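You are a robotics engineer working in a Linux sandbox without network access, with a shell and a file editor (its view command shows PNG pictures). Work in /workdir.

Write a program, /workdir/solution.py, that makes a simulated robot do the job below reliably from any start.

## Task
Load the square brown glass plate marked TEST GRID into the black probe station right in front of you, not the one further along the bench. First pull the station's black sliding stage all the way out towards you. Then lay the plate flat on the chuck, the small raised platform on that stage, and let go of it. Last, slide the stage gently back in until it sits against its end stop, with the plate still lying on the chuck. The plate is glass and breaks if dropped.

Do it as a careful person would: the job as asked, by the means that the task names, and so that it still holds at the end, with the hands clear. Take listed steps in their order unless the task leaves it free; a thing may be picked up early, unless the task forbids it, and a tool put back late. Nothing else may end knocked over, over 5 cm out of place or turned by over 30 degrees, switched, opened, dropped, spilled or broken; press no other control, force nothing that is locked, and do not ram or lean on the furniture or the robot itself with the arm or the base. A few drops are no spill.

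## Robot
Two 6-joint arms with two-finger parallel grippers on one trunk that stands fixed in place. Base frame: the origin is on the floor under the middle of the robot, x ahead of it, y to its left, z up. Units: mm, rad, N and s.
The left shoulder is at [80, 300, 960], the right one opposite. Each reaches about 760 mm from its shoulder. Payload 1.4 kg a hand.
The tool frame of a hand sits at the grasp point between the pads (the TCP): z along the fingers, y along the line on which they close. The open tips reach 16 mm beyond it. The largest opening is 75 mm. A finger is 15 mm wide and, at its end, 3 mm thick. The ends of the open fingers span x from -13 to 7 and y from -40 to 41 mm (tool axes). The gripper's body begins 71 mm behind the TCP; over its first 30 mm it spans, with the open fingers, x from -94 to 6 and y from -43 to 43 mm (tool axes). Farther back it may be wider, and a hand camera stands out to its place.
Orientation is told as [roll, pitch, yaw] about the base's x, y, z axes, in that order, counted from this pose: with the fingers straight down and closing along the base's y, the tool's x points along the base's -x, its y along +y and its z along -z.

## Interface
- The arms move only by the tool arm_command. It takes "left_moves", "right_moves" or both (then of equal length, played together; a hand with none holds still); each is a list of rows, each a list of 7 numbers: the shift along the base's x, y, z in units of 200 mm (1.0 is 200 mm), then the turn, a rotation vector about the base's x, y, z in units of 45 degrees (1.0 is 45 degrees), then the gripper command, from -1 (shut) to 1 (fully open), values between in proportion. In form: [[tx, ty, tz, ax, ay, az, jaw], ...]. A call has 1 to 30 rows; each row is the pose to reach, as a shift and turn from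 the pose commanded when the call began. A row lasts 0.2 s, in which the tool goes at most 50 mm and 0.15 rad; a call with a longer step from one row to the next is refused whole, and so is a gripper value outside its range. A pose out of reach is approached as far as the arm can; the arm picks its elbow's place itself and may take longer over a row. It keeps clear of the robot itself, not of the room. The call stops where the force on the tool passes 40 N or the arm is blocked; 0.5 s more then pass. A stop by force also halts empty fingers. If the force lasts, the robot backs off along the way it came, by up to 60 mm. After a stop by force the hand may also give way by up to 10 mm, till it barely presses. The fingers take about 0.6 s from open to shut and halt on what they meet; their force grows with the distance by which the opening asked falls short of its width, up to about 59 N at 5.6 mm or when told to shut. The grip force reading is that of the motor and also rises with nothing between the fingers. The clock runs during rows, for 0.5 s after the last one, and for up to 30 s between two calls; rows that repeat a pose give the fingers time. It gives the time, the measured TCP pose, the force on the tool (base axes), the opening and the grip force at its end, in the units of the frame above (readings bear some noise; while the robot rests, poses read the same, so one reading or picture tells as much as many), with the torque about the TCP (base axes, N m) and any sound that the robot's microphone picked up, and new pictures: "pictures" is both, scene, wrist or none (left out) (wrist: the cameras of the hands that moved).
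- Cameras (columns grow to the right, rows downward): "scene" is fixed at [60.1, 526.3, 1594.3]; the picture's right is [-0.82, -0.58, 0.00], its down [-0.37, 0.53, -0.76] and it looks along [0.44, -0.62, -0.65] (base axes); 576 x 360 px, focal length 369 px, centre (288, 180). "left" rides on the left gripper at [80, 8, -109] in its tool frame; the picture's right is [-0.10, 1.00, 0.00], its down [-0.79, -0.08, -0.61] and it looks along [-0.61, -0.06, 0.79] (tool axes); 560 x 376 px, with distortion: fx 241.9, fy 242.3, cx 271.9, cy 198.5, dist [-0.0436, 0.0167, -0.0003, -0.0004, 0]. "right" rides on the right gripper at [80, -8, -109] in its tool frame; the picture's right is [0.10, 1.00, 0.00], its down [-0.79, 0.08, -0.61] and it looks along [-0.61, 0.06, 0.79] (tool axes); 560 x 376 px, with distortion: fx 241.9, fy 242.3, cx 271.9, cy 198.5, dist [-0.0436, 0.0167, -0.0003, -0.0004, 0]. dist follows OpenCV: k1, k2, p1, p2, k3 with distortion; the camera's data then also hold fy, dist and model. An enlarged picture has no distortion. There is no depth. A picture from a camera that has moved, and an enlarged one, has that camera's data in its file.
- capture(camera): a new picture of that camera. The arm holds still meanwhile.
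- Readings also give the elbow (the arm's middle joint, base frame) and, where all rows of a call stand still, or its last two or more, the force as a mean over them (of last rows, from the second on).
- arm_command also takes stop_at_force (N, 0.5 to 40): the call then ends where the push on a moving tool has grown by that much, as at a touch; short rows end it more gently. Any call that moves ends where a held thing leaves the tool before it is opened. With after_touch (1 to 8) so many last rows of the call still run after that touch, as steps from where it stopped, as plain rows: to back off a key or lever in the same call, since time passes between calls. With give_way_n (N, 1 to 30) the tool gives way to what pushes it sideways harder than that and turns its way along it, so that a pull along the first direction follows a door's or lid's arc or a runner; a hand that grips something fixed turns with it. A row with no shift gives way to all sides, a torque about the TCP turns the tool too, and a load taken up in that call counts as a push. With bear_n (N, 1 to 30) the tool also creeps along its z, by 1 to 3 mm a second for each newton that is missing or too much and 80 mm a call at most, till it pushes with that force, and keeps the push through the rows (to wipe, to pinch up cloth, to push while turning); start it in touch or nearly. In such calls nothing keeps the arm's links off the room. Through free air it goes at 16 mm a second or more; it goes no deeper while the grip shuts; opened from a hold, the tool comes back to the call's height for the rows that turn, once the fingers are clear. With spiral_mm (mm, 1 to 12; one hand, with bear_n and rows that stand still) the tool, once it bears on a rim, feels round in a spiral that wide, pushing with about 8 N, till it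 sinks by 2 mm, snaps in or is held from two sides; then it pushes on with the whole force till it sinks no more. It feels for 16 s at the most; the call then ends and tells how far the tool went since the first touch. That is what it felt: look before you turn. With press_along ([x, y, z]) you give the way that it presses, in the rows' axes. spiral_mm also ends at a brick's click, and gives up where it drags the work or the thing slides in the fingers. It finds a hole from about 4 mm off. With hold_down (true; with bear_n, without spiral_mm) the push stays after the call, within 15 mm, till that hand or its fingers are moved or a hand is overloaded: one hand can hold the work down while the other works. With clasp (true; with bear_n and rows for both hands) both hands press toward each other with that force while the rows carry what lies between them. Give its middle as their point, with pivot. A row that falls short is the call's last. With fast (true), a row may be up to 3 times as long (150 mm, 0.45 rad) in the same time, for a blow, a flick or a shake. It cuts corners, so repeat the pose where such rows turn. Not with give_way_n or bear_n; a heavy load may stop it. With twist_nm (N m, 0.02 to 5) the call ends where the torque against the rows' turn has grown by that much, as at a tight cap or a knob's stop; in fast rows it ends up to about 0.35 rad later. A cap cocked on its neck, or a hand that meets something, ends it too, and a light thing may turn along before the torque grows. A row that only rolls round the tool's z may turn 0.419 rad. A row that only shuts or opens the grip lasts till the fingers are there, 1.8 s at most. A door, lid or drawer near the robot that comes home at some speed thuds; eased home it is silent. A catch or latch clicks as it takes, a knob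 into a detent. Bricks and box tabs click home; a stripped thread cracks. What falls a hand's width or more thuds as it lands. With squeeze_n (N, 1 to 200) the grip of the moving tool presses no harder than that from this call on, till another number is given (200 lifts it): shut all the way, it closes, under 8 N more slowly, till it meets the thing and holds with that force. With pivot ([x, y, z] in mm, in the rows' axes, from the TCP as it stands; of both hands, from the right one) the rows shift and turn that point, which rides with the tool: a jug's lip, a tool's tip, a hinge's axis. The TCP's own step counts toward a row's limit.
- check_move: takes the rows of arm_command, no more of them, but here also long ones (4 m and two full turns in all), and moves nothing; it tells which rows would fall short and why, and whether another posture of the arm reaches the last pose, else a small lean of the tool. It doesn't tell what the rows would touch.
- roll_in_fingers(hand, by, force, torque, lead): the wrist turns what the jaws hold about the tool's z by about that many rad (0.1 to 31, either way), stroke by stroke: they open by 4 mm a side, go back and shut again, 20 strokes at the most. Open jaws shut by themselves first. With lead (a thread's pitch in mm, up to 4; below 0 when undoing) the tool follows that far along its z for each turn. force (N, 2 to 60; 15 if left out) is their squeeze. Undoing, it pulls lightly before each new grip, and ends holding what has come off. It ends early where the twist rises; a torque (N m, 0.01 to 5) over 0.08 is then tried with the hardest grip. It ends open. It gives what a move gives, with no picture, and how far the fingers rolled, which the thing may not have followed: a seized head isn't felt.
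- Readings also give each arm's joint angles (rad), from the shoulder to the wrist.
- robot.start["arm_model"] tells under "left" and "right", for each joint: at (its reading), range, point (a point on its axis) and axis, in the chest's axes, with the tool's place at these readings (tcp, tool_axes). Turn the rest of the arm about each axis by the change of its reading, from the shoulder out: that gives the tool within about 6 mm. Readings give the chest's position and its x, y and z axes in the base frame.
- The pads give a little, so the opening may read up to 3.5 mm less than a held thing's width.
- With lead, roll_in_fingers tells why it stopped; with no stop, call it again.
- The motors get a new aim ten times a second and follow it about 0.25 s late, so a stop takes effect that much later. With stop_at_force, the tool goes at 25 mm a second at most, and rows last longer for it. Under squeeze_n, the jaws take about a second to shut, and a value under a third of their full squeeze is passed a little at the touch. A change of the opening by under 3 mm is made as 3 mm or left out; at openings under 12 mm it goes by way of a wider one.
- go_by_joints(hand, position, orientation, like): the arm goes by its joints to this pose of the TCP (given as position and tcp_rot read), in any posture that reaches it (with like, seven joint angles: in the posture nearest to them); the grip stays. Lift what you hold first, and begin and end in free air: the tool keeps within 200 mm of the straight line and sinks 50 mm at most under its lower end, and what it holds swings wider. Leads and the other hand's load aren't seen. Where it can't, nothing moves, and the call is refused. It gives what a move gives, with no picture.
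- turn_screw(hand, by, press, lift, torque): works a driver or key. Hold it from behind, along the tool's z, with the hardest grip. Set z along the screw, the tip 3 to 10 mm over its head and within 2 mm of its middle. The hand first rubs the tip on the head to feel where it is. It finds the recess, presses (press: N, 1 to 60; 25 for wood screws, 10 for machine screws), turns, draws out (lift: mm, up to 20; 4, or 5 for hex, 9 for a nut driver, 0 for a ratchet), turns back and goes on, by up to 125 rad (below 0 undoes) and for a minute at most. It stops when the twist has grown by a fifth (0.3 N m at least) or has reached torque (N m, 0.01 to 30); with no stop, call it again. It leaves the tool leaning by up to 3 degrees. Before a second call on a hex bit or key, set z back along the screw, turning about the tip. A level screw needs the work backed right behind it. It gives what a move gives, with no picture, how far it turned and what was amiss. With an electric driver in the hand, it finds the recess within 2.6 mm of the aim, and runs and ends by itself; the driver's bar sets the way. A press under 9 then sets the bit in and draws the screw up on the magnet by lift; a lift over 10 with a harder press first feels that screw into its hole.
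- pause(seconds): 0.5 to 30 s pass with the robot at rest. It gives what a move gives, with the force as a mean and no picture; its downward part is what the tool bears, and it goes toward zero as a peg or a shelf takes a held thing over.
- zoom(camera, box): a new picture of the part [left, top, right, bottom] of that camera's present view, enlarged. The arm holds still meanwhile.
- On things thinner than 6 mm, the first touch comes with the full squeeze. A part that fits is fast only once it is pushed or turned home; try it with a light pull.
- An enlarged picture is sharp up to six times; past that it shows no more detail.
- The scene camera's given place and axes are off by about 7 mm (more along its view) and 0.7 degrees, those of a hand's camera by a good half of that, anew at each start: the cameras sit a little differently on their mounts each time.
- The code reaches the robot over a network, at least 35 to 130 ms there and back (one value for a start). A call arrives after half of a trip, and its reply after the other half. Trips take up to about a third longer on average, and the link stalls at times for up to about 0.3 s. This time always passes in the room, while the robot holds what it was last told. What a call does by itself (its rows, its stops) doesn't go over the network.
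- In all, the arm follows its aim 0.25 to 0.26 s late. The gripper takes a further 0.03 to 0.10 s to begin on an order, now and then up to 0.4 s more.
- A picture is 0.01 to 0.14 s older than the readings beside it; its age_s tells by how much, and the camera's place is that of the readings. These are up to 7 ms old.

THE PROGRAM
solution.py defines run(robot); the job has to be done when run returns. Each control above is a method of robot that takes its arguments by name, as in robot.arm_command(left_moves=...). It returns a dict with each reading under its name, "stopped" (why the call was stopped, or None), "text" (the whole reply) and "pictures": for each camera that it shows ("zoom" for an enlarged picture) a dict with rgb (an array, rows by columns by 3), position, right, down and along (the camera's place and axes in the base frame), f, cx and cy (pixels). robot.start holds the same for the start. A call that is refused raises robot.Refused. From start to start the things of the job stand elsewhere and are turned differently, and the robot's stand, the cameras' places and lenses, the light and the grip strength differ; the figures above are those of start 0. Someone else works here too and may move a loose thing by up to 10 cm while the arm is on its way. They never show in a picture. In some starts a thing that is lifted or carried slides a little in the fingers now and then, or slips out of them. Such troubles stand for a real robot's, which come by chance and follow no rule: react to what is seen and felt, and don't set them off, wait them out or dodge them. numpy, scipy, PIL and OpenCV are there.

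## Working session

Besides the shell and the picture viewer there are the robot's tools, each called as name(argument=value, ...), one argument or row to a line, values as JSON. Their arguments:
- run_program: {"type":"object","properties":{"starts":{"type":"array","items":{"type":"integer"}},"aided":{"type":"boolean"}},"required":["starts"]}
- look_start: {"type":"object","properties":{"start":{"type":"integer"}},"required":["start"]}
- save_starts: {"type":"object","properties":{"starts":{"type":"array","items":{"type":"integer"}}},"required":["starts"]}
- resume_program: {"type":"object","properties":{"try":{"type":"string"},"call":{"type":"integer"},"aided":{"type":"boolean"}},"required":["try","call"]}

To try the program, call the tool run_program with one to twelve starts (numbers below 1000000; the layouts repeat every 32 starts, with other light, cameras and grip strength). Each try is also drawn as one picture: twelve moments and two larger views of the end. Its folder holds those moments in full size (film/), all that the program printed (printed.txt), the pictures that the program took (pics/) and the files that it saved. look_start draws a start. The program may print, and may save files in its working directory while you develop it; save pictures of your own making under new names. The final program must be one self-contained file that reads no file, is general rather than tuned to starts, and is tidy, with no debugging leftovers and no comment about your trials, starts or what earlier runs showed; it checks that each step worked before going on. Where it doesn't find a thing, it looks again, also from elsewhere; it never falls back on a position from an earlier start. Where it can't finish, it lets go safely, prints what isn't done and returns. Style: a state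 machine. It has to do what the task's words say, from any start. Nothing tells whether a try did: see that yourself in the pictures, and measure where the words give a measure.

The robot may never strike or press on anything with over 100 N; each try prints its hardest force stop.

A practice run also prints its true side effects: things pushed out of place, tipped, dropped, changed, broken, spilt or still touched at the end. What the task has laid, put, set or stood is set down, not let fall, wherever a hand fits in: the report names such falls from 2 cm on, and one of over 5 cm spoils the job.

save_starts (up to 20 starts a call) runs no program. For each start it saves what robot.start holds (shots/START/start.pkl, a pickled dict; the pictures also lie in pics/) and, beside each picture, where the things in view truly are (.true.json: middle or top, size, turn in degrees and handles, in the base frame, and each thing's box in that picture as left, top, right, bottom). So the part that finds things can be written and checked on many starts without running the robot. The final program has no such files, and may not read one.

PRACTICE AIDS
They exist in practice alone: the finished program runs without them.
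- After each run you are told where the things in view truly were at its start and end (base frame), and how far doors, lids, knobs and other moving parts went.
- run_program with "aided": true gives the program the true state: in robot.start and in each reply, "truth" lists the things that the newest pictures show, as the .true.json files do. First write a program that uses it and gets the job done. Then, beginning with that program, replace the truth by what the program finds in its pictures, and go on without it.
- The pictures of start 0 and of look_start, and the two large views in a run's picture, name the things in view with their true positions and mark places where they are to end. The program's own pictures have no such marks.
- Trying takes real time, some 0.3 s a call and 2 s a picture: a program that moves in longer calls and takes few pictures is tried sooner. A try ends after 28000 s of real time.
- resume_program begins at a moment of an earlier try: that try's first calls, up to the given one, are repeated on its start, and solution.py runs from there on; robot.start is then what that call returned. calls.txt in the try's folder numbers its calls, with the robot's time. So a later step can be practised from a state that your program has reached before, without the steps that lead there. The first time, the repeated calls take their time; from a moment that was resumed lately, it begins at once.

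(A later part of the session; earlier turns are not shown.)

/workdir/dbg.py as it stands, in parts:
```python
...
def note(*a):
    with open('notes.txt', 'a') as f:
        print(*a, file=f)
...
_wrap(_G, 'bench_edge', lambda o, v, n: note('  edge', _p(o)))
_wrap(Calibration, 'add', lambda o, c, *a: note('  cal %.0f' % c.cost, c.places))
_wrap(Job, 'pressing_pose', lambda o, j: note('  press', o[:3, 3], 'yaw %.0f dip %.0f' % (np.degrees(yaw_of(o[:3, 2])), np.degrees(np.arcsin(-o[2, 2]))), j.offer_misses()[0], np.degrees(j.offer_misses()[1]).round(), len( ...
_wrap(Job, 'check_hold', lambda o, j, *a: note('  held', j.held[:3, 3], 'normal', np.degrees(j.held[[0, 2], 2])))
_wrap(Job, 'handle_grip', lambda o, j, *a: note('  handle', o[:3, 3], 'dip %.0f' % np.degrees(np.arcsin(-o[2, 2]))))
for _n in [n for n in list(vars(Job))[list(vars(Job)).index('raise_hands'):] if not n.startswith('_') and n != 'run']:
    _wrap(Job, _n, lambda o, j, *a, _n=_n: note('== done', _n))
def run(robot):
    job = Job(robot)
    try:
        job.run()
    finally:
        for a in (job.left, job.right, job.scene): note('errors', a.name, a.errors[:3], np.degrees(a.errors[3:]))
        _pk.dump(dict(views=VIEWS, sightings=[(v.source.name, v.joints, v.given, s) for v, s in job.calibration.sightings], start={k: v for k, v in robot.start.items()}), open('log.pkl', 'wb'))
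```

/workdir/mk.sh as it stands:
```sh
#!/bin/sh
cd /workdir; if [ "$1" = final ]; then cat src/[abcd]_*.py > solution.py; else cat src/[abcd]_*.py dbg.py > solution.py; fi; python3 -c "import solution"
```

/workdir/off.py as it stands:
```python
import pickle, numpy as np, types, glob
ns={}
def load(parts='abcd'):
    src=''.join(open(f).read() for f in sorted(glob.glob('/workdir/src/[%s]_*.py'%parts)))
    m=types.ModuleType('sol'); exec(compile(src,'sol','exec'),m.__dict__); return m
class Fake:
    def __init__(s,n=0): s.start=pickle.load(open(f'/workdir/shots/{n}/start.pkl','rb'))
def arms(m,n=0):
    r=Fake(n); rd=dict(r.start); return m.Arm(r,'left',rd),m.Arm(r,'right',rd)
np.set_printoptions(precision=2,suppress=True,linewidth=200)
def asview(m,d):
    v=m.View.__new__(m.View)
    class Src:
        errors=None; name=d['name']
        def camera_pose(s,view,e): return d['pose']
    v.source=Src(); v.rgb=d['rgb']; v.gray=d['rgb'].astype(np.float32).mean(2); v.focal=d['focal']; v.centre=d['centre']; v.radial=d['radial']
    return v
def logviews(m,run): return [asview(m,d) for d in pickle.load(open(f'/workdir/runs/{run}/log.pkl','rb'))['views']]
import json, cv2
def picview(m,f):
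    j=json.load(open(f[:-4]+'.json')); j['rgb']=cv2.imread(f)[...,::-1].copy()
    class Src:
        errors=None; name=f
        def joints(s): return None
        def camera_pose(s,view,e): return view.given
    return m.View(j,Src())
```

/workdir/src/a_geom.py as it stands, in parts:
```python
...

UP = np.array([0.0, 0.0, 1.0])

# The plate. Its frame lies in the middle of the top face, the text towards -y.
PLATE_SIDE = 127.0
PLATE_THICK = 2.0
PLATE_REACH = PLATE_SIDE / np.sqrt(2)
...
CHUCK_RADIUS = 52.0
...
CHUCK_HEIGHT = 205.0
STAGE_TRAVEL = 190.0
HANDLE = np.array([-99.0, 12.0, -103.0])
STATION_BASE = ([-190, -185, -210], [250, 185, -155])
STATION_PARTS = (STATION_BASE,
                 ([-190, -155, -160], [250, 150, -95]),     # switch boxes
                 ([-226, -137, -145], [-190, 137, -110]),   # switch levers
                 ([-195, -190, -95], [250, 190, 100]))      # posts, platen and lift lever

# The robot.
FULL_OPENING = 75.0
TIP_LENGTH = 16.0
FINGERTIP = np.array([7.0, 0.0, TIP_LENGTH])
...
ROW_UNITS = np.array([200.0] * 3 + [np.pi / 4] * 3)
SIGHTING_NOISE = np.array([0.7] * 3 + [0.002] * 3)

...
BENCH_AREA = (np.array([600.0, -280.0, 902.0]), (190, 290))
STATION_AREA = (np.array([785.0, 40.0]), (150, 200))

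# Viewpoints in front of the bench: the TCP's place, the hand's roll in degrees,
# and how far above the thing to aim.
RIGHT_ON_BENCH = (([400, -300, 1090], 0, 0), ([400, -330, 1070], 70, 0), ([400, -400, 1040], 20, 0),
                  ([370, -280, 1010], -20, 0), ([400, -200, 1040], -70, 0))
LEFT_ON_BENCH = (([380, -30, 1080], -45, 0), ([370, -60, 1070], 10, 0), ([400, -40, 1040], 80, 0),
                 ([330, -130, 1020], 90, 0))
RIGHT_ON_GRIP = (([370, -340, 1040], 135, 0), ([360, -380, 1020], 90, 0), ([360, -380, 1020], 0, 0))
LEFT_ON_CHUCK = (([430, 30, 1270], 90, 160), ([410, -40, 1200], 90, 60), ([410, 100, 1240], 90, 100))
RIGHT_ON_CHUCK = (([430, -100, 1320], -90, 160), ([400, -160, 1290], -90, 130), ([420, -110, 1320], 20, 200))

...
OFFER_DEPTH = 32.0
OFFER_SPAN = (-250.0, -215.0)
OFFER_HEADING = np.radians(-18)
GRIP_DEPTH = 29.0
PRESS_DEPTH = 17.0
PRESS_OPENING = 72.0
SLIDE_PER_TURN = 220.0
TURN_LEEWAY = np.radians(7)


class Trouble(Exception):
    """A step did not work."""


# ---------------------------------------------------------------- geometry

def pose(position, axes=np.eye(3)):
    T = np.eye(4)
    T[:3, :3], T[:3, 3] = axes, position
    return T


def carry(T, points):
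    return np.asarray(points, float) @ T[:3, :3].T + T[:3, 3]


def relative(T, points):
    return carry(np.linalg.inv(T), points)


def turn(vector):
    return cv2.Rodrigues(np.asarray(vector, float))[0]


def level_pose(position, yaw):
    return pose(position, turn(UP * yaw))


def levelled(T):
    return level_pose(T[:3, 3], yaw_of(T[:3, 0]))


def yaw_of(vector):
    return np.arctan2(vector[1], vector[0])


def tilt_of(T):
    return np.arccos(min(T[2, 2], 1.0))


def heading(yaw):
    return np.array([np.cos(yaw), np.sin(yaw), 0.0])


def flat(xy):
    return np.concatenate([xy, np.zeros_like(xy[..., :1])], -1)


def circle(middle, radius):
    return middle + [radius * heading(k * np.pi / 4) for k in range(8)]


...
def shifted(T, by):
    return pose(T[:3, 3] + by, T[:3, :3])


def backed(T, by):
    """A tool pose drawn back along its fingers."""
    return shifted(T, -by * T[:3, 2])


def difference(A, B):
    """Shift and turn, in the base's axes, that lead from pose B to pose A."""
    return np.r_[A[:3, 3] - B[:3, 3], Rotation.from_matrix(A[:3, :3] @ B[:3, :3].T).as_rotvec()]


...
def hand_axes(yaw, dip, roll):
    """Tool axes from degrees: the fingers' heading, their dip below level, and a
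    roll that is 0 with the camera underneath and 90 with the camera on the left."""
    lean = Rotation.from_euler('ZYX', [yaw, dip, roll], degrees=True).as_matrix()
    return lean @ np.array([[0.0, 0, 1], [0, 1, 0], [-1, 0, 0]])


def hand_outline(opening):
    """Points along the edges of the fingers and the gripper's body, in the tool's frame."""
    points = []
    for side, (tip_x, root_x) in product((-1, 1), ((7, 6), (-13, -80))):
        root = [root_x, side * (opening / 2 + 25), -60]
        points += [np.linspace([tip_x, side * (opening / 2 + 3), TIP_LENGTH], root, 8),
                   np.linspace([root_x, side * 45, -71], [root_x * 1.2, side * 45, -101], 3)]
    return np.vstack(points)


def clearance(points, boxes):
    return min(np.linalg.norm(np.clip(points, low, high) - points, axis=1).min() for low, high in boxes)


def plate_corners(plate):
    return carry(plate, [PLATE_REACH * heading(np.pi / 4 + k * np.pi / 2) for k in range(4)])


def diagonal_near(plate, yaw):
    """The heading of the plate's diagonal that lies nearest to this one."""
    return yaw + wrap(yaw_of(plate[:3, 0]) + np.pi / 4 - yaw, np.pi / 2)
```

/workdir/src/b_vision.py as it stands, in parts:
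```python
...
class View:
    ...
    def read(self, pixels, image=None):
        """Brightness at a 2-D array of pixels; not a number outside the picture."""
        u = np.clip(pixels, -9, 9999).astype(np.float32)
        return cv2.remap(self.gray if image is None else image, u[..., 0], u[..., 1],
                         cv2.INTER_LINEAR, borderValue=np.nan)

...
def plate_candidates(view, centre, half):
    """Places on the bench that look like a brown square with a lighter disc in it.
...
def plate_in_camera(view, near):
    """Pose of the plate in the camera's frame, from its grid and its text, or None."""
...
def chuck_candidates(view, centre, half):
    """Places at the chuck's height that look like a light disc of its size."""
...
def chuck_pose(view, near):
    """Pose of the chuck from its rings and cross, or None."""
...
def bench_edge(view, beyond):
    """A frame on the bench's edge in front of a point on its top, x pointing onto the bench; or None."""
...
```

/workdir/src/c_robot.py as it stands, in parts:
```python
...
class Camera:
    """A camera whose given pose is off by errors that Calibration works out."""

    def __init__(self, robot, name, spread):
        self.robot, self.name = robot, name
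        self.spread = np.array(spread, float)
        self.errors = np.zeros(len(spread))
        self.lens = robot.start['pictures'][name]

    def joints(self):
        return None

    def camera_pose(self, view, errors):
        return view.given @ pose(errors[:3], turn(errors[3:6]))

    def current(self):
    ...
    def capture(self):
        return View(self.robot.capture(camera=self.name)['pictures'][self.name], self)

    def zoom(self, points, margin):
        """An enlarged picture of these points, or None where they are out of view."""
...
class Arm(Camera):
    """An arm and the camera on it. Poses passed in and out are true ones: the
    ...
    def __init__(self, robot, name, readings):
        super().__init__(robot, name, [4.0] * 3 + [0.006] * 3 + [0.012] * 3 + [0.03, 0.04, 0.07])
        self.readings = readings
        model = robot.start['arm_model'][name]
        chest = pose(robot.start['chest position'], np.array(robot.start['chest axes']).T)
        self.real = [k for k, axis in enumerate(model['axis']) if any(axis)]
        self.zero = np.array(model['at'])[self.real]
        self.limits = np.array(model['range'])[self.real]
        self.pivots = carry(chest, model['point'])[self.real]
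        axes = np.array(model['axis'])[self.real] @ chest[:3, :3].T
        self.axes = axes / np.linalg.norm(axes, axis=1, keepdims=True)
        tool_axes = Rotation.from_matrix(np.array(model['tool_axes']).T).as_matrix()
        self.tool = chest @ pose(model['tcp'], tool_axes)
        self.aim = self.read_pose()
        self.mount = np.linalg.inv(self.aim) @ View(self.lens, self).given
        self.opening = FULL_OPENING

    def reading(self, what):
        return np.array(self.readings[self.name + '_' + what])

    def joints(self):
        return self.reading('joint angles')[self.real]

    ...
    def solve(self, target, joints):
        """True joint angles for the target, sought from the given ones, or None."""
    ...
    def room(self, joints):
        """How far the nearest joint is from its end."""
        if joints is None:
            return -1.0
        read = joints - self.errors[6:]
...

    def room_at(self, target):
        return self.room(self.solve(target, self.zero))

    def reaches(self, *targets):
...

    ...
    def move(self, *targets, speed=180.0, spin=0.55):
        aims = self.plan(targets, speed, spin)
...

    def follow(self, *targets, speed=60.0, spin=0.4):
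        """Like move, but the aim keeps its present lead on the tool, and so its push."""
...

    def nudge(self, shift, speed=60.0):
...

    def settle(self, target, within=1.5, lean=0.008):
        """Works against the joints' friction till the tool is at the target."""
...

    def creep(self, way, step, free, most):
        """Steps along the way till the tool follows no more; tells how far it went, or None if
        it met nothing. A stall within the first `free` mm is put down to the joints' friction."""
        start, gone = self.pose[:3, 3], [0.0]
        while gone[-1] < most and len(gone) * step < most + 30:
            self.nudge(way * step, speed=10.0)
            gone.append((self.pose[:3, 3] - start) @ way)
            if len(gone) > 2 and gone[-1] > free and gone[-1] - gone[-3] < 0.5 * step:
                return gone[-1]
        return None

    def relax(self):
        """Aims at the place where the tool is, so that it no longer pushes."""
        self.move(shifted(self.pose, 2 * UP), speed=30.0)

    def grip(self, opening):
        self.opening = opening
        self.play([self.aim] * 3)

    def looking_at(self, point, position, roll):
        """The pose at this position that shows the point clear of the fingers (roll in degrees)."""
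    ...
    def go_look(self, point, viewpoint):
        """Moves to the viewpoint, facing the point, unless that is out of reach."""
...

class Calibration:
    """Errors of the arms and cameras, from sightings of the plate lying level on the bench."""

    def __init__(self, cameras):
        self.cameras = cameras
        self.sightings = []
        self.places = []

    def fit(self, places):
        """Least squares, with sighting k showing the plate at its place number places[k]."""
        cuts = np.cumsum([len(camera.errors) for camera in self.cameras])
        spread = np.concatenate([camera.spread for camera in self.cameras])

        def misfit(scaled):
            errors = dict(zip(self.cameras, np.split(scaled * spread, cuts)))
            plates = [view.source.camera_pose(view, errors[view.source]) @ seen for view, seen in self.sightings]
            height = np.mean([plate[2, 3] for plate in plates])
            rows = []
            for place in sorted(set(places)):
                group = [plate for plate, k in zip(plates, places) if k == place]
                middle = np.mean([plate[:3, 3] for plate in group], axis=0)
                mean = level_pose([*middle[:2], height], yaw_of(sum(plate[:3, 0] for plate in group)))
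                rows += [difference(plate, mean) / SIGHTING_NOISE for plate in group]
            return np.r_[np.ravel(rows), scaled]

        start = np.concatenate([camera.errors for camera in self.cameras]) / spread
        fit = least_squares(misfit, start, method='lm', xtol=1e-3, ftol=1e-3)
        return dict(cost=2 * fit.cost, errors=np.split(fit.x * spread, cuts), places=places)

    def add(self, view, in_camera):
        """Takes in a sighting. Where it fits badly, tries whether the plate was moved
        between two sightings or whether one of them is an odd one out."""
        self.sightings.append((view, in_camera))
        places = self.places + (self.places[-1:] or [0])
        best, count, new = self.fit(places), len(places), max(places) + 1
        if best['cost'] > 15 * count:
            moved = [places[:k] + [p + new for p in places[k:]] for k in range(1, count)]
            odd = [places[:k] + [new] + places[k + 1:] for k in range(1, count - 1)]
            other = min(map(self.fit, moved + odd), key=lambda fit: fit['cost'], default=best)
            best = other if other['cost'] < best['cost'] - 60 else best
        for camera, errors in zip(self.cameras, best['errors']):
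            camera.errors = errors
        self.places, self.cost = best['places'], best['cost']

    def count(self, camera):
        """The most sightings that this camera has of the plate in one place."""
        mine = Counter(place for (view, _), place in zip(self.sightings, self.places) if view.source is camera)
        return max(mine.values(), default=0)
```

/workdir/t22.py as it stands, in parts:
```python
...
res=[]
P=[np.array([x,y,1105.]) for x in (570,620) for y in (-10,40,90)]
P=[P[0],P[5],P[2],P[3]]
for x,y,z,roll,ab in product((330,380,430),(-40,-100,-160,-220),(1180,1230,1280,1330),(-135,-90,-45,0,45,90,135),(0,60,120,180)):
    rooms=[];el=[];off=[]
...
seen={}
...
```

```bash
cd /workdir; cat > src/d_job.py <<'EOF'
# ----------------------------------------------------------------- the job

class Job:
    """A state machine: each state is a method that returns the next one."""

    def __init__(self, robot):
        readings = dict(robot.start)
        self.troubles = (Trouble, robot.Refused)
        self.left, self.right = Arm(robot, 'left', readings), Arm(robot, 'right', readings)
        self.scene = Camera(robot, 'scene')
        self.calibration = Calibration([self.left, self.right])
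        self.station = self.chuck = self.edge = self.plate = None
        self.held = None        # the plate's pose in the left hand
        self.laid = None        # the plate's place on the chuck, in the station's axes
        self.out = 0.0          # how far the stage is out
        self.steps_done = 0

    # Looking.

    def sight_plate(self, camera, near):
        """An enlarged picture of the place and the plate's pose in that camera, or None."""
        view = camera.zoom(circle(near, PLATE_REACH), 30)
        seen = plate_in_camera(view, near) if view else None
        return None if seen is None else (view, seen)

    def measure_plate(self, camera, near):
        sighting = self.sight_plate(camera, near)
        return sighting[0].pose @ sighting[1] if sighting else None

    def measure_chuck(self, camera, near):
        view = camera.zoom(circle(near, CHUCK_RADIUS), 20)
        return chuck_pose(view, near) if view else None

    def measure_from(self, arm, viewpoints, measure, near):
        """Tries the viewpoints in turn till the measure gives a pose; else None."""
        for viewpoint in viewpoints:
            found = measure(arm, near) if arm.go_look(near, viewpoint) else None
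            if found is not None:
                return found
        return None

    def spot_plate(self, camera):
        """Looks for the plate on the bench, first where it last lay; gives the sighting or None."""
        def places():
            if self.plate is not None:
                yield self.plate[:3, 3]
            yield from plate_candidates(camera.capture(), *BENCH_AREA)

        for near in places():
            sighting = self.sight_plate(camera, near)
            if sighting:
                self.plate = levelled(sighting[0].pose @ sighting[1])
                return sighting
        return None

    def spot_plate_from(self, arm, viewpoint):
        place = BENCH_AREA[0] if self.plate is None else self.plate[:3, 3]
        return self.spot_plate(arm) if arm.go_look(place, viewpoint) else None

    def find_plate(self, arm, viewpoints):
        if not any(self.spot_plate_from(arm, viewpoint) for viewpoint in viewpoints):
            raise Trouble('the %s camera does not find the plate on the bench' % arm.name)

    def measure_stage(self, measure, offset):
        """Finds how far the stage is out from a thing that rides on it; gives that thing's pose."""
        for out in sorted(np.linspace(0, STAGE_TRAVEL, 5), key=lambda out: abs(out - self.out)):
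            near = carry(self.station, offset - [out, 0, 0])
            found = self.measure_from(self.left, LEFT_ON_CHUCK, measure, near)
            if found is not None:
                self.out = offset[0] - relative(self.station, found[:3, 3])[0]
                return found
        raise Trouble('it is not to be seen where the stage stands')

    def measure_hold(self, viewpoints):
        """Sees how the plate sits in the left hand; tells whether it could."""
        near = (self.left.pose @ self.held)[:3, 3]
        plate = self.measure_plate(self.right, near)
        if plate is None:
            plate = self.measure_from(self.right, viewpoints, self.measure_plate, near)
        if plate is not None:
            self.held = np.linalg.inv(self.left.pose) @ plate
        if not self.holds_plate():
            raise Trouble('the plate is not in the hand')
        return plate is not None

    def holds_plate(self):
        return (self.held is not None and self.left.reading('finger_gap') > 0.5
                and grip_depth(self.held) > 0 and abs(relative(self.held, np.zeros(3))[2]) < 15)

    # Moving about.

    def park(self, arm):
        position, angles = PARKED[arm.name]
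        arm.move(pose(position, hand_axes(*angles)))

    def withdraw(self, arm):
        """Opens an empty hand, draws it back along its fingers and parks it."""
        arm.relax()
        arm.grip(max(arm.opening, RELEASE_OPENING))
        for _ in range(4):
            if arm.pose[0, 3] > FREE_BEFORE - 60 and arm.reaches(backed(arm.pose, 55)):
                arm.nudge(-50 * arm.pose[:3, 2])
        self.park(arm)

    # The stage.

    def handle_grip(self):
        """The left hand's pose on the handle: as steep as its reach allows, to clear the switch boxes."""
        for slope in np.radians(np.arange(32, 17, -1)):
            axes = turn([0, slope, 0]) @ hand_axes(-12, 0, 90)
            grip = backed(self.station @ pose(HANDLE, axes), 4)
            if self.left.reaches(backed(grip, -7)):
                return shifted(grip, -self.out * self.station[:3, 0])
        raise Trouble('the handle is out of reach')

    def before_handle(self, grip):
        """The pose on the line of approach that lies clear of the station."""
        depth = relative(self.station, grip[:3, 3])[0]
        return backed(grip, np.clip(depth + 340, 45, 170))

    def slide_stage(self, direction):
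        """Takes the handle and slides the stage out (-1) or in (1), creeping onto the end stop."""
        left, grip, way = self.left, self.handle_grip(), direction * self.station[:3, 0]
        remaining = self.out if direction > 0 else STAGE_TRAVEL - self.out
        left.opening = 45.0
        left.move(self.before_handle(grip))
        left.move(backed(grip, 45), speed=110)
        left.settle(backed(grip, 45), within=2.5, lean=0.015)
        for gap, step in ((20, 25), (0, 20)):
            left.nudge(step * grip[:3, 2])
            left.settle(backed(grip, gap), within=2.2, lean=0.015)
        left.grip(0.0)
        if not 5 < left.reading('finger_gap') < 16:
            raise Trouble('the fingers missed the handle')
        start = left.pose[:3, 3]
        left.nudge(way * max(remaining - 12, 0), speed=45)
        ahead = remaining - (left.pose[:3, 3] - start) @ way
        stopped = left.creep(way, 3.5, ahead - 6, ahead + 12)
        self.out -= (left.pose[:3, 3] - start) @ self.station[:3, 0]
        left.relax(lead=4 * way)
        left.grip(45.0)
        left.nudge(30 * (0.2 * UP - grip[:3, 2]))
        left.move(self.before_handle(pose(left.pose[:3, 3], grip[:3, :3])), speed=110)
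        if not stopped:
            raise Trouble('the stage met no end stop')

    # Sliding the plate to the bench's edge.

    def corner_grip(self):
        """The left hand's pose on the plate's near corner, or None while that is not on offer."""
        yaw = diagonal_near(self.plate, yaw_of(self.edge[:3, 0]) + OFFER_HEADING)
        place = self.plate[:3, 3] - (PLATE_REACH - GRIP_DEPTH + TIP_LENGTH) * heading(yaw)
        grip = pose(place, hand_axes(np.degrees(yaw), 0, 90))
        fingers_clear = relative(self.edge, carry(grip, FINGERTIP))[0] < -10
        plate_clear = clearance(relative(self.station, plate_corners(self.plate)), [STATION_BASE]) > 10
        in_reach = min(self.left.room_at(backed(grip, by)) for by in (-5, 60)) > 0.12
        return grip if fingers_clear and plate_clear and in_reach else None

    def offer_misses(self):
        """The shift and the turn that would lay the plate's corner over the edge."""
        middle, yaw = self.plate[:3, 3], yaw_of(self.edge[:3, 0]) + OFFER_HEADING
        goal = carry(self.edge, [OFFER_DEPTH, np.clip(middle[1], *OFFER_SPAN) - self.edge[1, 3], 0])
        return flat((goal - middle)[:2]), yaw - diagonal_near(self.plate, yaw)

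    def stroke(self, hand, opening):
        """Poses that lead the plate to the edge with the fingertips on top, as far as that is safe.
        The plate turns only while it slides, so a short way with much turning takes a swerve."""
        shift, spin = self.offer_misses()
        spin = spin if opening and abs(spin) > TURN_LEEWAY else 0.0
        swerve = np.sqrt(max((SLIDE_PER_TURN * spin) ** 2 - shift @ shift, 0)) / 2 * -self.edge[:3, 1]
        middle, outline, poses = self.plate[:3, 3], hand_outline(opening), []
        tips = FINGERTIP + np.outer([1, -1], [0, opening / 2, 0])
        if abs(relative(self.plate, carry(hand, tips))).max() > PLATE_SIDE / 2 - 5:
            return poses
        for part in np.linspace(0, 1, STROKE_POSES):
            place = middle + part * shift + (1 - abs(2 * part - 1)) * swerve
            T = level_pose(place, part * spin) @ pose(-middle) @ hand
            if not (relative(self.edge, carry(T, tips))[:, 0].min() > 14
                    and clearance(relative(self.station, carry(T, outline)), STATION_PARTS) > 12
                    and self.right.reaches(backed(T, -14))):
                break
            poses.append(T)
        return poses

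    def pressing_pose(self):
        """Where to set the fingertips down, and how far apart, for a long stroke."""
        ahead, spin = yaw_of(self.edge[:3, 0]), self.offer_misses()[1]
        best = (0, None, None)
        for opening, dips, roll in PRESS_STYLES:
            for aside, beyond, dip, swing in product((0, -20, -45), (6, -12, -30, -48, -66), dips, (0, 20, -20)):
                yaw = ahead - 0.6 * spin + np.radians(swing)
                axes = hand_axes(np.degrees(yaw), dip, roll)
                touch = pose(carry(level_pose(self.plate[:3, 3], yaw), [beyond, aside, 0]) - axes @ FINGERTIP, axes)
                length = len(self.stroke(touch, opening))
                if length > best[0] and self.right.reaches(raised(touch, 20), raised(touch, 50)):
                    best = (length, touch, opening)
                if best[0] == STROKE_POSES:
                    break
            if best[0] > 3:
                break
        if best[0] < 2:
            raise Trouble('the fingertips cannot get onto the plate')
        return best[1:]

    def drag_plate(self, near):
        """With the fingertips pressed on the plate, looks and strokes in turn."""
        for strokes in range(5):
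            now = self.measure_plate(self.right, near[:3, 3])
            self.plate = levelled(near if now is None else now)
            shift, spin = self.offer_misses()
            poses = self.stroke(self.right.pose, self.right.opening)
            there = np.linalg.norm(shift) < 5 and abs(spin) < TURN_LEEWAY
            if there or len(poses) < 2 or strokes == 4 or strokes and now is None:
                return
            near = poses[-1] @ np.linalg.inv(poses[0]) @ self.plate
            self.right.follow(*poses[1:], speed=50, spin=0.3)

    # Carrying the plate.

    def holding_pose(self, place, above):
        """The left hand's pose that holds the plate this far above a place."""
        return shifted(place, above * UP) @ np.linalg.inv(self.held)

    def place_on_chuck(self):
        """The plate's pose on the chuck, with the fingers that hold it clear of the rim."""
        hand = np.linalg.inv(self.held)
        tips = carry(hand, [0, 0, TIP_LENGTH])[:2]
        aside = max(CHUCK_RADIUS + 6 - np.linalg.norm(tips), 0) * tips / np.linalg.norm(tips)
        yaw = yaw_of(self.station[:3, 0]) + PLACING_HEADING - yaw_of(hand[:3, 2])
        return level_pose(self.chuck[:3, 3] + PLATE_THICK * UP, yaw) @ pose(flat(aside))

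    def carry_before(self, place):
        """Lifts the plate and takes it along a lane in front of the bench till it faces the place."""
        def in_lane(T):
            return shifted(T, -(relative(self.edge, T[:3, 3])[0] + LANE) * self.edge[:3, 0])

        left = self.left
        left.settle(shifted(left.pose, 20 * UP), within=6, lean=0.03)
        start, end = in_lane(left.pose), in_lane(self.holding_pose(place, HOVER))
        low, high = sorted((start, end), key=lambda T: T[2, 3])
        left.move(start, pose([*low[:2, 3], high[2, 3]], high[:3, :3]), end, speed=120, spin=0.3)

    def set_down(self, place):
        """Lowers the plate from just above the place till it rests, and lets go."""
        left = self.left
        gap = (left.pose @ self.held)[2, 3] - place[2, 3]
        if not left.creep(-UP, 2.0, gap - 4, gap + 8):
            raise Trouble('the plate does not come to rest')
        left.nudge(5 * UP, speed=20)
        left.grip(12.0)
        self.held = None
        left.grip(RELEASE_OPENING)
        left.nudge(-50 * left.pose[:3, 2], speed=40)
        left.move(backed(left.pose, 70))

    # States.

    def raise_hands(self):
        self.left.move(pose([330, 280, 1000], hand_axes(0, 70, 0)))
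        self.right.move(pose([340, -300, 990], hand_axes(0, 80, 0)))
        return self.calibrate

    def calibrate(self):
        """The right camera looks both before and after the left one, in case the plate is moved meanwhile."""
        left, right = self.left, self.right
        for arm, viewpoints in ((right, RIGHT_ON_BENCH[:3]), (left, LEFT_ON_BENCH), (right, RIGHT_ON_BENCH[3:])):
            if self.plate is None and arm is left:
                self.spot_plate(self.scene)
            for viewpoint in viewpoints:
                sighting = self.spot_plate_from(arm, viewpoint)
                if sighting:
                    self.calibration.add(*sighting)
                    self.plate = levelled(sighting[0].pose @ sighting[1])
            self.park(arm)
        if min(self.calibration.count(left), self.calibration.count(right)) < 3:
            raise Trouble('the hand cameras saw too little of the plate')
        return self.find_station

    def find_station(self):
        middle = np.r_[STATION_AREA[0], self.plate[2, 3] - PLATE_THICK + CHUCK_HEIGHT]
        for viewpoint in LEFT_ON_CHUCK:
            if self.left.go_look(middle, viewpoint):
                for near in chuck_candidates(self.left.capture(), middle, STATION_AREA[1]):
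                    chuck = self.measure_chuck(self.left, near)
                    if chuck is not None and abs(chuck[2, 3] - middle[2]) < 15:
                        self.station = chuck
                        return self.pull_stage
        raise Trouble('the chuck is not to be seen')

    def pull_stage(self):
        self.slide_stage(-1)
        return self.check_pulled

    def check_pulled(self):
        self.chuck = self.measure_stage(self.measure_chuck, np.zeros(3))
        if self.out < STAGE_TRAVEL - 8:
            return self.pull_stage
        self.steps_done = 1
        self.park(self.left)
        return self.find_edge

    def find_edge(self):
        for viewpoint in RIGHT_ON_BENCH:
            if self.spot_plate_from(self.right, viewpoint):
                self.edge = bench_edge(self.right.capture(), self.plate[:3, 3] - PLATE_THICK * UP)
                if self.edge is not None:
                    return self.slide_plate
        self.park(self.right)
        self.spot_plate(self.scene)
        raise Trouble('the plate and the edge of the bench are not to be seen')

    def slide_plate(self):
        if self.corner_grip() is not None:
            return self.take_plate
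        right = self.right
        touch, right.opening = self.pressing_pose()
        right.move(raised(touch, 50), raised(touch, 22))
        right.settle(raised(touch, 20), within=5)
        now = self.measure_plate(right, self.plate[:3, 3])
        if now is None or np.linalg.norm(difference(now, self.plate)[:2]) < 8:
            right.move(shifted(touch, -PRESS_DEPTH * UP), speed=30)
            self.drag_plate(self.plate)
            right.relax()
        right.follow(raised(right.pose, 45))
        right.opening = FULL_OPENING
        self.find_plate(right, RIGHT_ON_BENCH)
        return self.slide_plate

    def take_plate(self):
        left, right = self.left, self.right
        self.find_plate(right, RIGHT_ON_GRIP)
        watched = self.plate
        self.find_plate(left, LEFT_ON_BENCH[::-1])
        grip = self.corner_grip()
        if grip is None:
            raise Trouble('the corner of the plate is not on offer')
        left.opening = 44.0
        left.move(shifted(backed(grip, 60), 50 * UP), backed(grip, 50))
        left.settle(backed(grip, 45), within=3, lean=0.01)
        now = self.measure_plate(right, watched[:3, 3])
        if now is None or np.linalg.norm(difference(now, watched)[:2]) > 3:
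            raise Trouble('the plate is no longer where it was')
        left.nudge(42 * grip[:3, 2])
        left.settle(shifted(grip, UP))
        left.grip(0.0)
        self.held = np.linalg.inv(left.pose) @ self.plate
        if not self.measure_hold(RIGHT_ON_GRIP) or grip_depth(self.held) < GRIP_DEPTH - 10:
            self.held = None
            raise Trouble('the fingers have no good hold of the plate')
        self.park(right)
        return self.carry_plate

    def carry_plate(self):
        self.carry_before(self.place_on_chuck())
        chuck = self.measure_from(self.right, RIGHT_ON_CHUCK, self.measure_chuck, self.chuck[:3, 3])
        self.chuck = self.chuck if chuck is None else chuck
        self.left.move(self.holding_pose(self.place_on_chuck(), HOVER), speed=100, spin=0.3)
        return self.lay_plate

    def lay_plate(self):
        for above in (16, 7):
            self.measure_hold(RIGHT_ON_CHUCK)
            self.left.settle(self.holding_pose(self.place_on_chuck(), above))
        self.measure_hold(())
        self.set_down(self.place_on_chuck())
        return self.check_laid

    def check_laid(self):
        near = self.chuck[:3, 3] + PLATE_THICK * UP
        plate = self.measure_from(self.right, RIGHT_ON_CHUCK, self.measure_plate, near)
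        self.park(self.right)
        if plate is None:
            plate = self.measure_from(self.left, LEFT_ON_CHUCK, self.measure_plate, near)
        if plate is None:
            self.park(self.left)
            return self.find_edge
        self.laid = relative(self.chuck, plate[:3, 3])
        if not lies_on_chuck(plate, self.chuck):
            raise Trouble('the plate does not lie flat on the chuck')
        self.steps_done = 2
        return self.push_stage

    def push_stage(self):
        self.slide_stage(1)
        return self.check_home

    def check_home(self):
        plate = self.measure_stage(self.measure_plate, self.laid)
        if self.out > 8:
            return self.push_stage
        if not lies_on_chuck(plate, self.station):
            raise Trouble('the plate no longer lies flat on the chuck')
        self.steps_done = 3
        self.park(self.left)
        return None

    # Running.

    def recover(self, state):
        """Gets clear after a state has failed, and tells where to go on."""
        if self.holds_plate():
            return self.carry_plate
        self.held = None
        self.withdraw(self.right)
        self.withdraw(self.left)
        return {self.pull_stage: self.check_pulled, self.push_stage: self.check_home,
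                self.slide_plate: self.find_edge, self.take_plate: self.find_edge,
                self.carry_plate: self.check_laid, self.lay_plate: self.check_laid}.get(state, state)

    def give_up(self):
        """Lays a held plate back on the bench and takes the hands away."""
        if self.holds_plate():
            self.park(self.right)
            self.carry_before(self.plate)
            self.left.move(self.holding_pose(self.plate, HOVER), speed=100, spin=0.3)
            self.left.settle(self.holding_pose(self.plate, 7))
            self.set_down(self.plate)
        self.withdraw(self.right)
        self.withdraw(self.left)

    def run(self):
        state, failed, visits = self.raise_hands, None, Counter()
        while state:
            visits[state] += 1
            if visits[state] > (MOST_STROKES if state == self.slide_plate else MOST_VISITS):
                break
            try:
                state, failed = (self.recover(state) if failed else state()), None
            except self.troubles as failed_by:
                print('%s: %s' % (state.__name__, failed_by))
                failed = True
        if state:
            try:
                self.give_up()
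            except self.troubles as failed_by:
                print('while letting go: %s' % failed_by)
        print('Not done: ' + '; '.join(STEPS[self.steps_done:]) if state else 'Done.')


def run(robot):
    Job(robot).run()
EOF
python3 - <<'EOF'
s=open('/workdir/src/a_geom.py').read()
s=s.replace("""UP = np.array([0.0, 0.0, 1.0])
""","""STEPS = ('pull the stage out', 'lay the plate on the chuck', 'slide the stage home')
MOST_VISITS = 7
MOST_STROKES = 16

UP = np.array([0.0, 0.0, 1.0])
""")
s=s.replace("""                 ([-195, -190, -95], [250, 190, 100]))      # posts, platen and lift lever
""","""                 ([-195, -190, -95], [250, 190, 100]),      # posts, platen and lift lever
                 ([-300, -85, -150], [-100, 75, 0]))        # the stage, pulled out
""")
s=s.replace("""# Viewpoints in front""","""# The room is free before this x. Parked hands: the TCP's place and the hand's angles.
FREE_BEFORE = 440.0
PARKED = dict(left=([340, 200, 1130], (-10, 25, 90)), right=([330, -520, 1080], (-20, 55, 0)))

# Viewpoints in front""")
s=s.replace("RIGHT_ON_CHUCK = (([430, -100, 1320], -90, 160), ([400, -160, 1290], -90, 130), ([420, -110, 1320], 20, 200))",
"RIGHT_ON_CHUCK = (([400, -50, 1330], -90, 180), ([430, -100, 1330], -90, 180), ([380, -100, 1330], 90, 120))")
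s=s.replace("""PRESS_OPENING = 72.0
""","""PRESS_STYLES = ((72.0, (52, 46), 0), (0.0, (52,), 0), (0.0, (36,), 90))     # opening, dips, roll
STROKE_POSES = 9
""")
s=s.replace("""TURN_LEEWAY = np.radians(7)
""","""TURN_LEEWAY = np.radians(7)

# How the plate is carried and laid down.
LANE = 115.0
HOVER = 45.0
PLACING_HEADING = np.radians(-40)
RELEASE_OPENING = 30.0
""")
s=s.replace('''def difference(A, B):''','''def raised(T, by):
    """A tool pose lifted, and drawn back a little to spare the arm's reach."""
    return shifted(T, by * (UP - 0.3 * heading(yaw_of(T[:3, 2]))))


def difference(A, B):''')
s=s.replace("""    return np.vstack(points)
""","""    camera = list(product((60, 100), (-30, 20), (-100, -135)))
    return np.vstack(points + [camera])
""").replace("edges of the fingers and the gripper's body, in","edges of the fingers, the gripper's body and the camera, in")
s=s.rstrip('\n')+'''


def grip_depth(held):
    """How far the fingertips reach in over the plate's corner, from its pose in the hand."""
    tips = relative(held, [0, 0, TIP_LENGTH])
    return np.sqrt(2) * (PLATE_SIDE / 2 - abs(tips[:2]).max())


def lies_on_chuck(plate, chuck):
    offset = relative(chuck, plate[:3, 3])
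    return np.linalg.norm(offset[:2]) < CHUCK_RADIUS / 2 and abs(offset[2]) < 12 and tilt_of(plate) < 0.04


'''
open('/workdir/src/a_geom.py','w').write(s)
s=open('/workdir/src/c_robot.py').read()
s=s.replace('''    """A camera whose given pose is off by errors that Calibration works out."""

    def __init__(self, robot, name, spread):
        self.robot, self.name = robot, name
        self.spread = np.array(spread, float)
        self.errors = np.zeros(len(spread))
''','''    """A camera whose given pose is off by a shift and a turn: errors[:6]."""

    def __init__(self, robot, name):
        self.robot, self.name = robot, name
        self.errors = np.zeros(len(ERROR_SPREAD))
''')
s=s.replace("super().__init__(robot, name, [4.0] * 3 + [0.006] * 3 + [0.012] * 3 + [0.03, 0.04, 0.07])","super().__init__(robot, name)")
a=s.index('    def creep'); b=s.index('    def grip(')
s=s[:a]+'''    def creep(self, way, step, free, most):
        """Steps along the way till the tool follows no more; tells whether it met something.
        A stall within the first `free` mm is put down to the joints' friction."""
        start, gone = self.pose[:3, 3], [0.0]
        while gone[-1] < most and len(gone) * step < most + 30:
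            self.nudge(way * step, speed=10.0)
            gone.append((self.pose[:3, 3] - start) @ way)
            if len(gone) > 2 and gone[-1] > free and gone[-1] - gone[-3] < 0.5 * step:
                return True
        return False

    def relax(self, lead=0.0):
        """Aims at the place where the tool is, so that it no longer pushes."""
        self.move(shifted(self.pose, 2 * UP + lead), speed=30.0)

'''+s[b:]
a=s.index('class Calibration'); 
s=s[:a]+'''class Calibration:
    """Errors of the arms and their cameras, from sightings of the plate lying level on the bench."""

    def __init__(self, arms):
        self.arms = arms
        self.sightings = []
        self.places = []

    def fit(self, places):
        """Least squares, with sighting k showing the plate at its place number places[k]."""
        def unpack(scaled):
            return dict(zip(self.arms, scaled.reshape(len(self.arms), -1) * ERROR_SPREAD))

        def misfit(scaled):
            errors = unpack(scaled)
            plates = [view.source.camera_pose(view, errors[view.source]) @ seen for view, seen in self.sightings]
            height = np.mean([plate[2, 3] for plate in plates])
            rows = []
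            for place in sorted(set(places)):
                group = [plate for plate, k in zip(plates, places) if k == place]
                middle = np.mean([plate[:3, 3] for plate in group], axis=0)
                mean = level_pose([*middle[:2], height], yaw_of(sum(plate[:3, 0] for plate in group)))
                rows += [difference(plate, mean) / SIGHTING_NOISE for plate in group]
            return np.r_[np.ravel(rows), scaled]

        start = np.concatenate([arm.errors / ERROR_SPREAD for arm in self.arms])
        fit = least_squares(misfit, start, method='lm', xtol=1e-3, ftol=1e-3)
        return dict(cost=2 * fit.cost, errors=unpack(fit.x), places=places)

    def add(self, view, in_camera):
        """Takes in a sighting. Where it fits badly, tries whether the plate was moved
        between two sightings or whether one of them is an odd one out."""
        self.sightings.append((view, in_camera))
        places = self.places + (self.places[-1:] or [0])
        best, count, new = self.fit(places), len(places), max(places) + 1
        if best['cost'] > 15 * count:
            moved = [places[:k] + [p + new for p in places[k:]] for k in range(1, count)]
            odd = [places[:k] + [new] + places[k + 1:] for k in range(1, count - 1)]
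            other = min(map(self.fit, moved + odd), key=lambda fit: fit['cost'], default=best)
            best = other if other['cost'] < best['cost'] - 60 else best
        for arm in self.arms:
            arm.errors = best['errors'][arm]
        self.places = best['places']

    def count(self, arm):
        return sum(view.source is arm for view, _ in self.sightings)


'''
open('/workdir/src/c_robot.py','w').write(s)
s=open('/workdir/src/a_geom.py').read()
s=s.replace("SIGHTING_NOISE =","ERROR_SPREAD = np.array([4.0] * 3 + [0.006] * 3 + [0.012] * 3 + [0.03, 0.04, 0.07])\nSIGHTING_NOISE =")
open('/workdir/src/a_geom.py','w').write(s)
s=open('/workdir/dbg.py').read()
s=s.replace("note('  cal %.0f' % c.cost, c.places)","note('  cal %.0f' % c.fit(c.places)['cost'], c.places)")
s=s.replace("""lambda o, j: note('  press', o[:3, 3], 'yaw %.0f dip %.0f' % (np.degrees(yaw_of(o[:3, 2])), np.degrees(np.arcsin(-o[2, 2]))), j.offer_misses()[0], np.degrees(j.offer_misses()[1]).round(), len(j.stroke(o)))""","""lambda o, j: note('  press', o[0][:3, 3], o[1], 'yaw %.0f dip %.0f' % (np.degrees(yaw_of(o[0][:3, 2])), np.degrees(np.arcsin(-o[0][2, 2]))), j.offer_misses()[0], np.degrees(j.offer_misses()[1]).round(), len(j.stroke(*o)))""")
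s=s.replace("'check_hold'","'measure_hold'").replace("np.degrees(j.held[[0, 2], 2])))","np.degrees(j.held[[0, 2], 2]), 'depth %.1f' % grip_depth(j.held), o))")
s=s.replace("(job.left, job.right, job.scene)","(job.left, job.right)")
s=s.replace("lambda o, j, *a, _n=_n: note('== done', _n))","lambda o, j, *a, _n=_n: note('== done', _n, 't%.0f' % j.left.readings['time_s'], 'out %.1f' % j.out, '' if j.laid is None else j.laid))")
open('/workdir/dbg.py','w').write(s)
EOF
./mk.sh; cat > t23.py <<'EOF'
from off import *
from itertools import product
m=load(); L,R=arms(m)
for e,cy in product((447,497),(-10,40,90)):
    ch=np.array([e+123,cy,1105.])
    print(e,cy,'R',[round(R.room_at(R.looking_at(ch+[0,0,a+h],np.array(p,float),r)),2) for h in (0,45) for p,r,a in m.RIGHT_ON_CHUCK],
      'L',[round(L.room_at(L.looking_at(ch+[o,0,a],np.array(p,float),r)),2) for o in (0,190) for p,r,a in m.LEFT_ON_CHUCK])
    ax=m.hand_axes(-40,0,90); t=ch-77*m.heading(np.radians(-40))
    print('    place',[round(L.room_at(m.pose(p,ax)),2) for p in (t,t+[0,0,45],[e-115,t[1],1152],[e-115,-190,1152],[e-115,-260,1152],t-120*ax[:,2])])
for e,y,h in product((447,497),(-190,-260),(-45,-30,-10,0,10)):
    print(e,y,h,[round(L.room_at(m.pose([x,y,z],m.hand_axes(h,0,90))),2) for x,z in ((e-35,902),(e-90,902),(e-115,925),(e-115,1040),(e-115,1150))])
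EOF
python3 t23.py
```

```text
447 -10 R [np.float64(0.57), np.float64(0.47), np.float64(0.39), np.float64(0.53), np.float64(0.49), np.float64(0.49)] L [np.float64(0.54), np.float64(0.39), np.float64(0.49), np.float64(0.54), np.float64(0.25), np.float64(0.58)]
    place [np.float64(0.49), np.float64(0.49), np.float64(0.49), np.float64(0.49), np.float64(0.49), np.float64(0.47)]
447 40 R [np.float64(0.59), np.float64(0.4), np.float64(0.45), np.float64(0.5), np.float64(0.47), np.float64(0.58)] L [np.float64(0.61), -1.0, np.float64(0.58), np.float64(0.41), np.float64(0.13), np.float64(0.62)]
    place [np.float64(0.49), np.float64(0.49), np.float64(0.49), np.float64(0.49), np.float64(0.49), np.float64(0.41)]
447 90 R [np.float64(0.51), np.float64(0.37), np.float64(0.48), np.float64(0.49), np.float64(0.47), np.float64(0.63)] L [np.float64(0.23), -1.0, np.float64(0.72), np.float64(0.25), -1.0, np.float64(0.54)]
    place [np.float64(0.49), np.float64(0.49), np.float64(0.46), np.float64(0.49), np.float64(0.49), np.float64(0.39)]
497 -10 R [np.float64(0.68), np.float64(0.55), np.float64(0.48), np.float64(0.53), np.float64(0.5), np.float64(0.48)] L [np.float64(0.55), np.float64(0.32), np.float64(0.54), np.float64(0.54), np.float64(0.24), np.float64(0.58)]
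    place [np.float64(0.49), np.float64(0.49), np.float64(0.49), np.float64(0.49), np.float64(0.49), np.float64(0.49)]
497 40 R [np.float64(0.63), np.float64(0.49), np.float64(0.58), np.float64(0.51), np.float64(0.49), np.float64(0.54)] L [np.float64(0.52), -1.0, np.float64(0.61), np.float64(0.39), np.float64(0.13), np.float64(0.62)]
    place [np.float64(0.49), np.float64(0.49), np.float64(0.49), np.float64(0.49), np.float64(0.49), np.float64(0.49)]
497 90 R [np.float64(0.56), np.float64(0.45), np.float64(0.62), np.float64(0.5), np.float64(0.48), np.float64(0.58)] L [np.float64(0.24), -1.0, np.float64(0.7), np.float64(0.25), -1.0, np.float64(0.51)]
    place [np.float64(0.49), np.float64(0.49), np.float64(0.49), np.float64(0.49), np.float64(0.49), np.float64(0.49)]
447 -190 -45 [np.float64(0.32), np.float64(0.25), np.float64(0.28), np.float64(0.49), np.float64(0.49)]
447 -190 -30 [np.float64(0.42), np.float64(0.36), np.float64(0.39), np.float64(0.49), np.float64(0.49)]
447 -190 -10 [np.float64(0.48), np.float64(0.38), np.float64(0.34), np.float64(0.34), np.float64(0.34)]
447 -190 0 [np.float64(0.3), np.float64(0.21), np.float64(0.16), np.float64(0.16), np.float64(0.16)]
447 -190 10 [np.float64(0.13), np.float64(0.04), -1.0, -1.0, -1.0]
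447 -260 -45 [np.float64(0.49), np.float64(0.47), np.float64(0.49), np.float64(0.49), np.float64(0.49)]
447 -260 -30 [np.float64(0.49), np.float64(0.49), np.float64(0.49), np.float64(0.49), np.float64(0.49)]
447 -260 -10 [np.float64(0.44), np.float64(0.36), np.float64(0.31), np.float64(0.31), -1.0]
447 -260 0 [-1.0, -1.0, -1.0, -1.0, -1.0]
447 -260 10 [-1.0, -1.0, -1.0, -1.0, -1.0]
497 -190 -45 [np.float64(0.4), np.float64(0.31), np.float64(0.34), np.float64(0.49), np.float64(0.49)]
497 -190 -30 [np.float64(0.49), np.float64(0.41), np.float64(0.44), np.float64(0.49), np.float64(0.49)]
497 -190 -10 [np.float64(0.49), np.float64(0.47), np.float64(0.43), np.float64(0.43), np.float64(0.43)]
497 -190 0 [np.float64(0.38), np.float64(0.29), np.float64(0.25), np.float64(0.25), np.float64(0.25)]
497 -190 10 [-1.0, np.float64(0.12), np.float64(0.08), -1.0, -1.0]
497 -260 -45 [np.float64(0.49), np.float64(0.49), np.float64(0.49), np.float64(0.49), np.float64(0.49)]
497 -260 -30 [np.float64(0.49), np.float64(0.49), np.float64(0.49), np.float64(0.49), np.float64(0.49)]
497 -260 -10 [-1.0, np.float64(0.44), np.float64(0.4), np.float64(0.4), -1.0]
497 -260 0 [-1.0, -1.0, -1.0, -1.0, -1.0]
497 -260 10 [-1.0, -1.0, -1.0, -1.0, -1.0]
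```

```bash
cd /workdir; python3 - <<'EOF'
s=open('/workdir/src/c_robot.py').read()
s=s.replace('''        return self.room(self.solve(target, self.zero))
''','''        joints = self.solve(target, self.zero)
        return self.room(self.solve(target, self.joints()) if joints is None else joints)
''')
open('/workdir/src/c_robot.py','w').write(s)
s=open('/workdir/src/a_geom.py').read()
s=s.replace("OFFER_HEADING = np.radians(-18)","OFFER_HEADING = np.radians(-22)")
open('/workdir/src/a_geom.py','w').write(s)
s=open('/workdir/src/d_job.py').read()
s=s.replace("""            shift, spin = self.offer_misses()
            poses = self.stroke(self.right.pose, self.right.opening)
            there = np.linalg.norm(shift) < 5 and abs(spin) < TURN_LEEWAY
""","""            poses = self.stroke(self.right.pose, self.right.opening)
            there = np.linalg.norm(self.offer_misses()[0]) < 6 and self.corner_grip() is not None
""")
open('/workdir/src/d_job.py','w').write(s)
EOF
sed -e 's/R\.\(looking_at\|room_at\|mount\|current\)/L.\1/g' -e 's/for x in (570,620) for y in (-10,40,90)\]/for x in (570,810) for y in (-10,40,90)]/' -e 's/(-40,-100,-160,-220)/(-20,30,80,130,180)/' -e 's/(-135,-90,-45,0,45,90,135)/(-135,-90,45,90,135)/' t22.py > t24.py; python3 t24.py
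```

```text
[  25.16  430.    130.   1330.     90.    180.      0.37  580.98] [ 344.  233. 1352.]
[  24.29  430.    180.   1330.     90.    180.      0.26  599.02] [ 355.  291. 1351.]
[  23.7   380.    180.   1330.     90.    120.      0.21  643.01] [ 301.  285. 1363.]
[  23.69  380.     80.   1330.     90.    180.      0.35  612.22] [ 278.  168. 1351.]
[  23.18  380.    130.   1330.     90.    180.      0.49  624.05] [ 288.  228. 1351.]
[  22.72  380.    130.   1330.    -90.    120.      0.29  623.1 ] [ 247.  106. 1346.]
[  22.02  380.    180.   1330.    -90.    120.      0.28  639.51] [ 245.  170. 1345.]
[  21.47  380.    130.   1330.    -90.    180.      0.43  618.46] [ 246.  106. 1331.]
[  20.95  330.    130.   1330.    -90.    120.      0.33  667.13] [ 197.  103. 1344.]
[  20.84  380.    180.   1330.    -90.    180.      0.51  635.13] [ 244.  170. 1331.]
[  15.41  380.    180.   1280.     45.     60.      0.27  620.31] [ 286.  278. 1270.]
[  14.6   330.    130.   1280.     45.     60.      0.15  648.84] [ 223.  214. 1269.]
[  14.2   330.    180.   1280.     45.     60.      0.32  664.4 ] [ 231.  273. 1268.]
[  12.78  430.    130.   1230.     45.      0.      0.11  546.59] [ 330.  223. 1226.]
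[  12.21  430.    180.   1230.     45.      0.      0.28  565.76] [ 341.  283. 1225.]
```

```bash
cd /workdir; python3 - <<'EOF'
s=open('/workdir/src/a_geom.py').read()
s=s.replace("LEFT_ON_CHUCK = (([430, 30, 1270], 90, 160), ([410, -40, 1200], 90, 60), ([410, 100, 1240], 90, 100))","LEFT_ON_CHUCK = (([430, 30, 1270], 90, 160), ([420, 120, 1330], 90, 180), ([410, 100, 1240], 90, 100))")
open('/workdir/src/a_geom.py','w').write(s)
EOF
./mk.sh
```

```text
(no output)
```

run_program(
  starts=[22],
)

```text
start 22: the program ran to its end; ended at 311 s after 246 calls; force stops 0; side effects: none; picture: runs/014_start22/film.png
truly, at the start (base frame, mm): probe station 2 stage middle [759.0, 90.0, 1009.0], slid to 0.0 (shut 0.0, open 190.0); photomask middle [579.0, -275.0, 901.0], turned -78.0 degrees; probe station 2 chuck top [760.0, 90.0, 1105.0], turned -90.0 degrees; breakdown tester lead middle [511.0, 267.0, 918.0]; ohmmeter lead middle [532.0, 299.0, 974.0]; breakdown tester range knob middle [563.0, 400.0, 947.0], turned to 0.0 degrees (shut 0.0, open 180.0); breakdown tester run button middle [570.0, 448.0, 952.0], slid to -0.0 (shut 0.0, open 4.0); ohmmeter range knob middle [568.0, 400.0, 1047.0], turned to 0.0 degrees (shut 0.0, open 180.0); ohmmeter run button middle [575.0, 448.0, 1052.0], slid to -0.0 (shut 0.0, open 4.0); probe station 2 ring light switch middle [557.0, -37.0, 977.0], turned to -0.0 degrees (shut 0.0, open 50.0); breakdown tester middle [710.0, 460.0, 950.0], turned -90.0 degrees; ohmmeter middle [715.0, 460.0, 1050.0], turned -90.0 degrees; computer mouse middle [570.0, -690.0, 919.0], turned -10.0 degrees
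truly, at the end (base frame, mm): probe station 2 stage middle [569.0, 90.0, 1009.0], slid to 190.0 (shut 0.0, open 190.0); photomask middle [498.0, -239.0, 901.0], turned -67.0 degrees; probe station 2 chuck top [570.0, 90.0, 1105.0], turned -90.0 degrees; ohmmeter lead middle [528.0, 298.0, 980.0]; probe station 2 vacuum switch middle [557.0, 215.0, 977.0], turned to -0.0 degrees (shut 0.0, open 50.0); breakdown tester lead middle [511.0, 267.0, 918.0]; ohmmeter range knob middle [568.0, 400.0, 1047.0], turned to 0.0 degrees (shut 0.0, open 180.0); probe station 2 ring light switch middle [557.0, -37.0, 977.0], turned to -0.0 degrees (shut 0.0, open 50.0); breakdown tester range knob middle [563.0, 400.0, 947.0], turned to 0.0 degrees (shut 0.0, open 180.0); computer mouse middle [570.0, -690.0, 919.0], turned -10.0 degrees; ohmmeter run button middle [575.0, 448.0, 1052.0], slid to -0.0 (shut 0.0, open 4.0); breakdown tester run button middle [570.0, 448.0, 952.0], slid to -0.0 (shut 0.0, open 4.0)
truly, parts that move: probe station 2 stage slides from 0 (shut) to 190 (open) mm: 0 at the start, 0 to 190 on the way, 190 at the end; breakdown tester range knob turns from 0 (shut) to 180 (open) degrees: 0 at the start, 0 to 0 on the way, 0 at the end; breakdown tester run button slides from 0 (shut) to 4 (open) mm: -0 at the start, -0 to -0 on the way, -0 at the end; ohmmeter range knob turns from 0 (shut) to 180 (open) degrees: 0 at the start, 0 to 0 on the way, 0 at the end; ohmmeter run button slides from 0 (shut) to 4 (open) mm: -0 at the start, -0 to -0 on the way, -0 at the end; probe station 2 ring light switch turns from 0 (shut) to 50 (open) degrees: -0 at the start, -0 to -0 on the way, -0 at the end; probe station 2 vacuum switch turns from 0 (shut) to 50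 (open) degrees: -0 at the start, -0 to -0 on the way, -0 at the end; probe station 2 probe lift lever turns from 0 (shut) to 36 (open) degrees: 36 at the start, 36 to 36 on the way, 36 at the end
Not done: lay the plate on the chuck; slide the stage home
```

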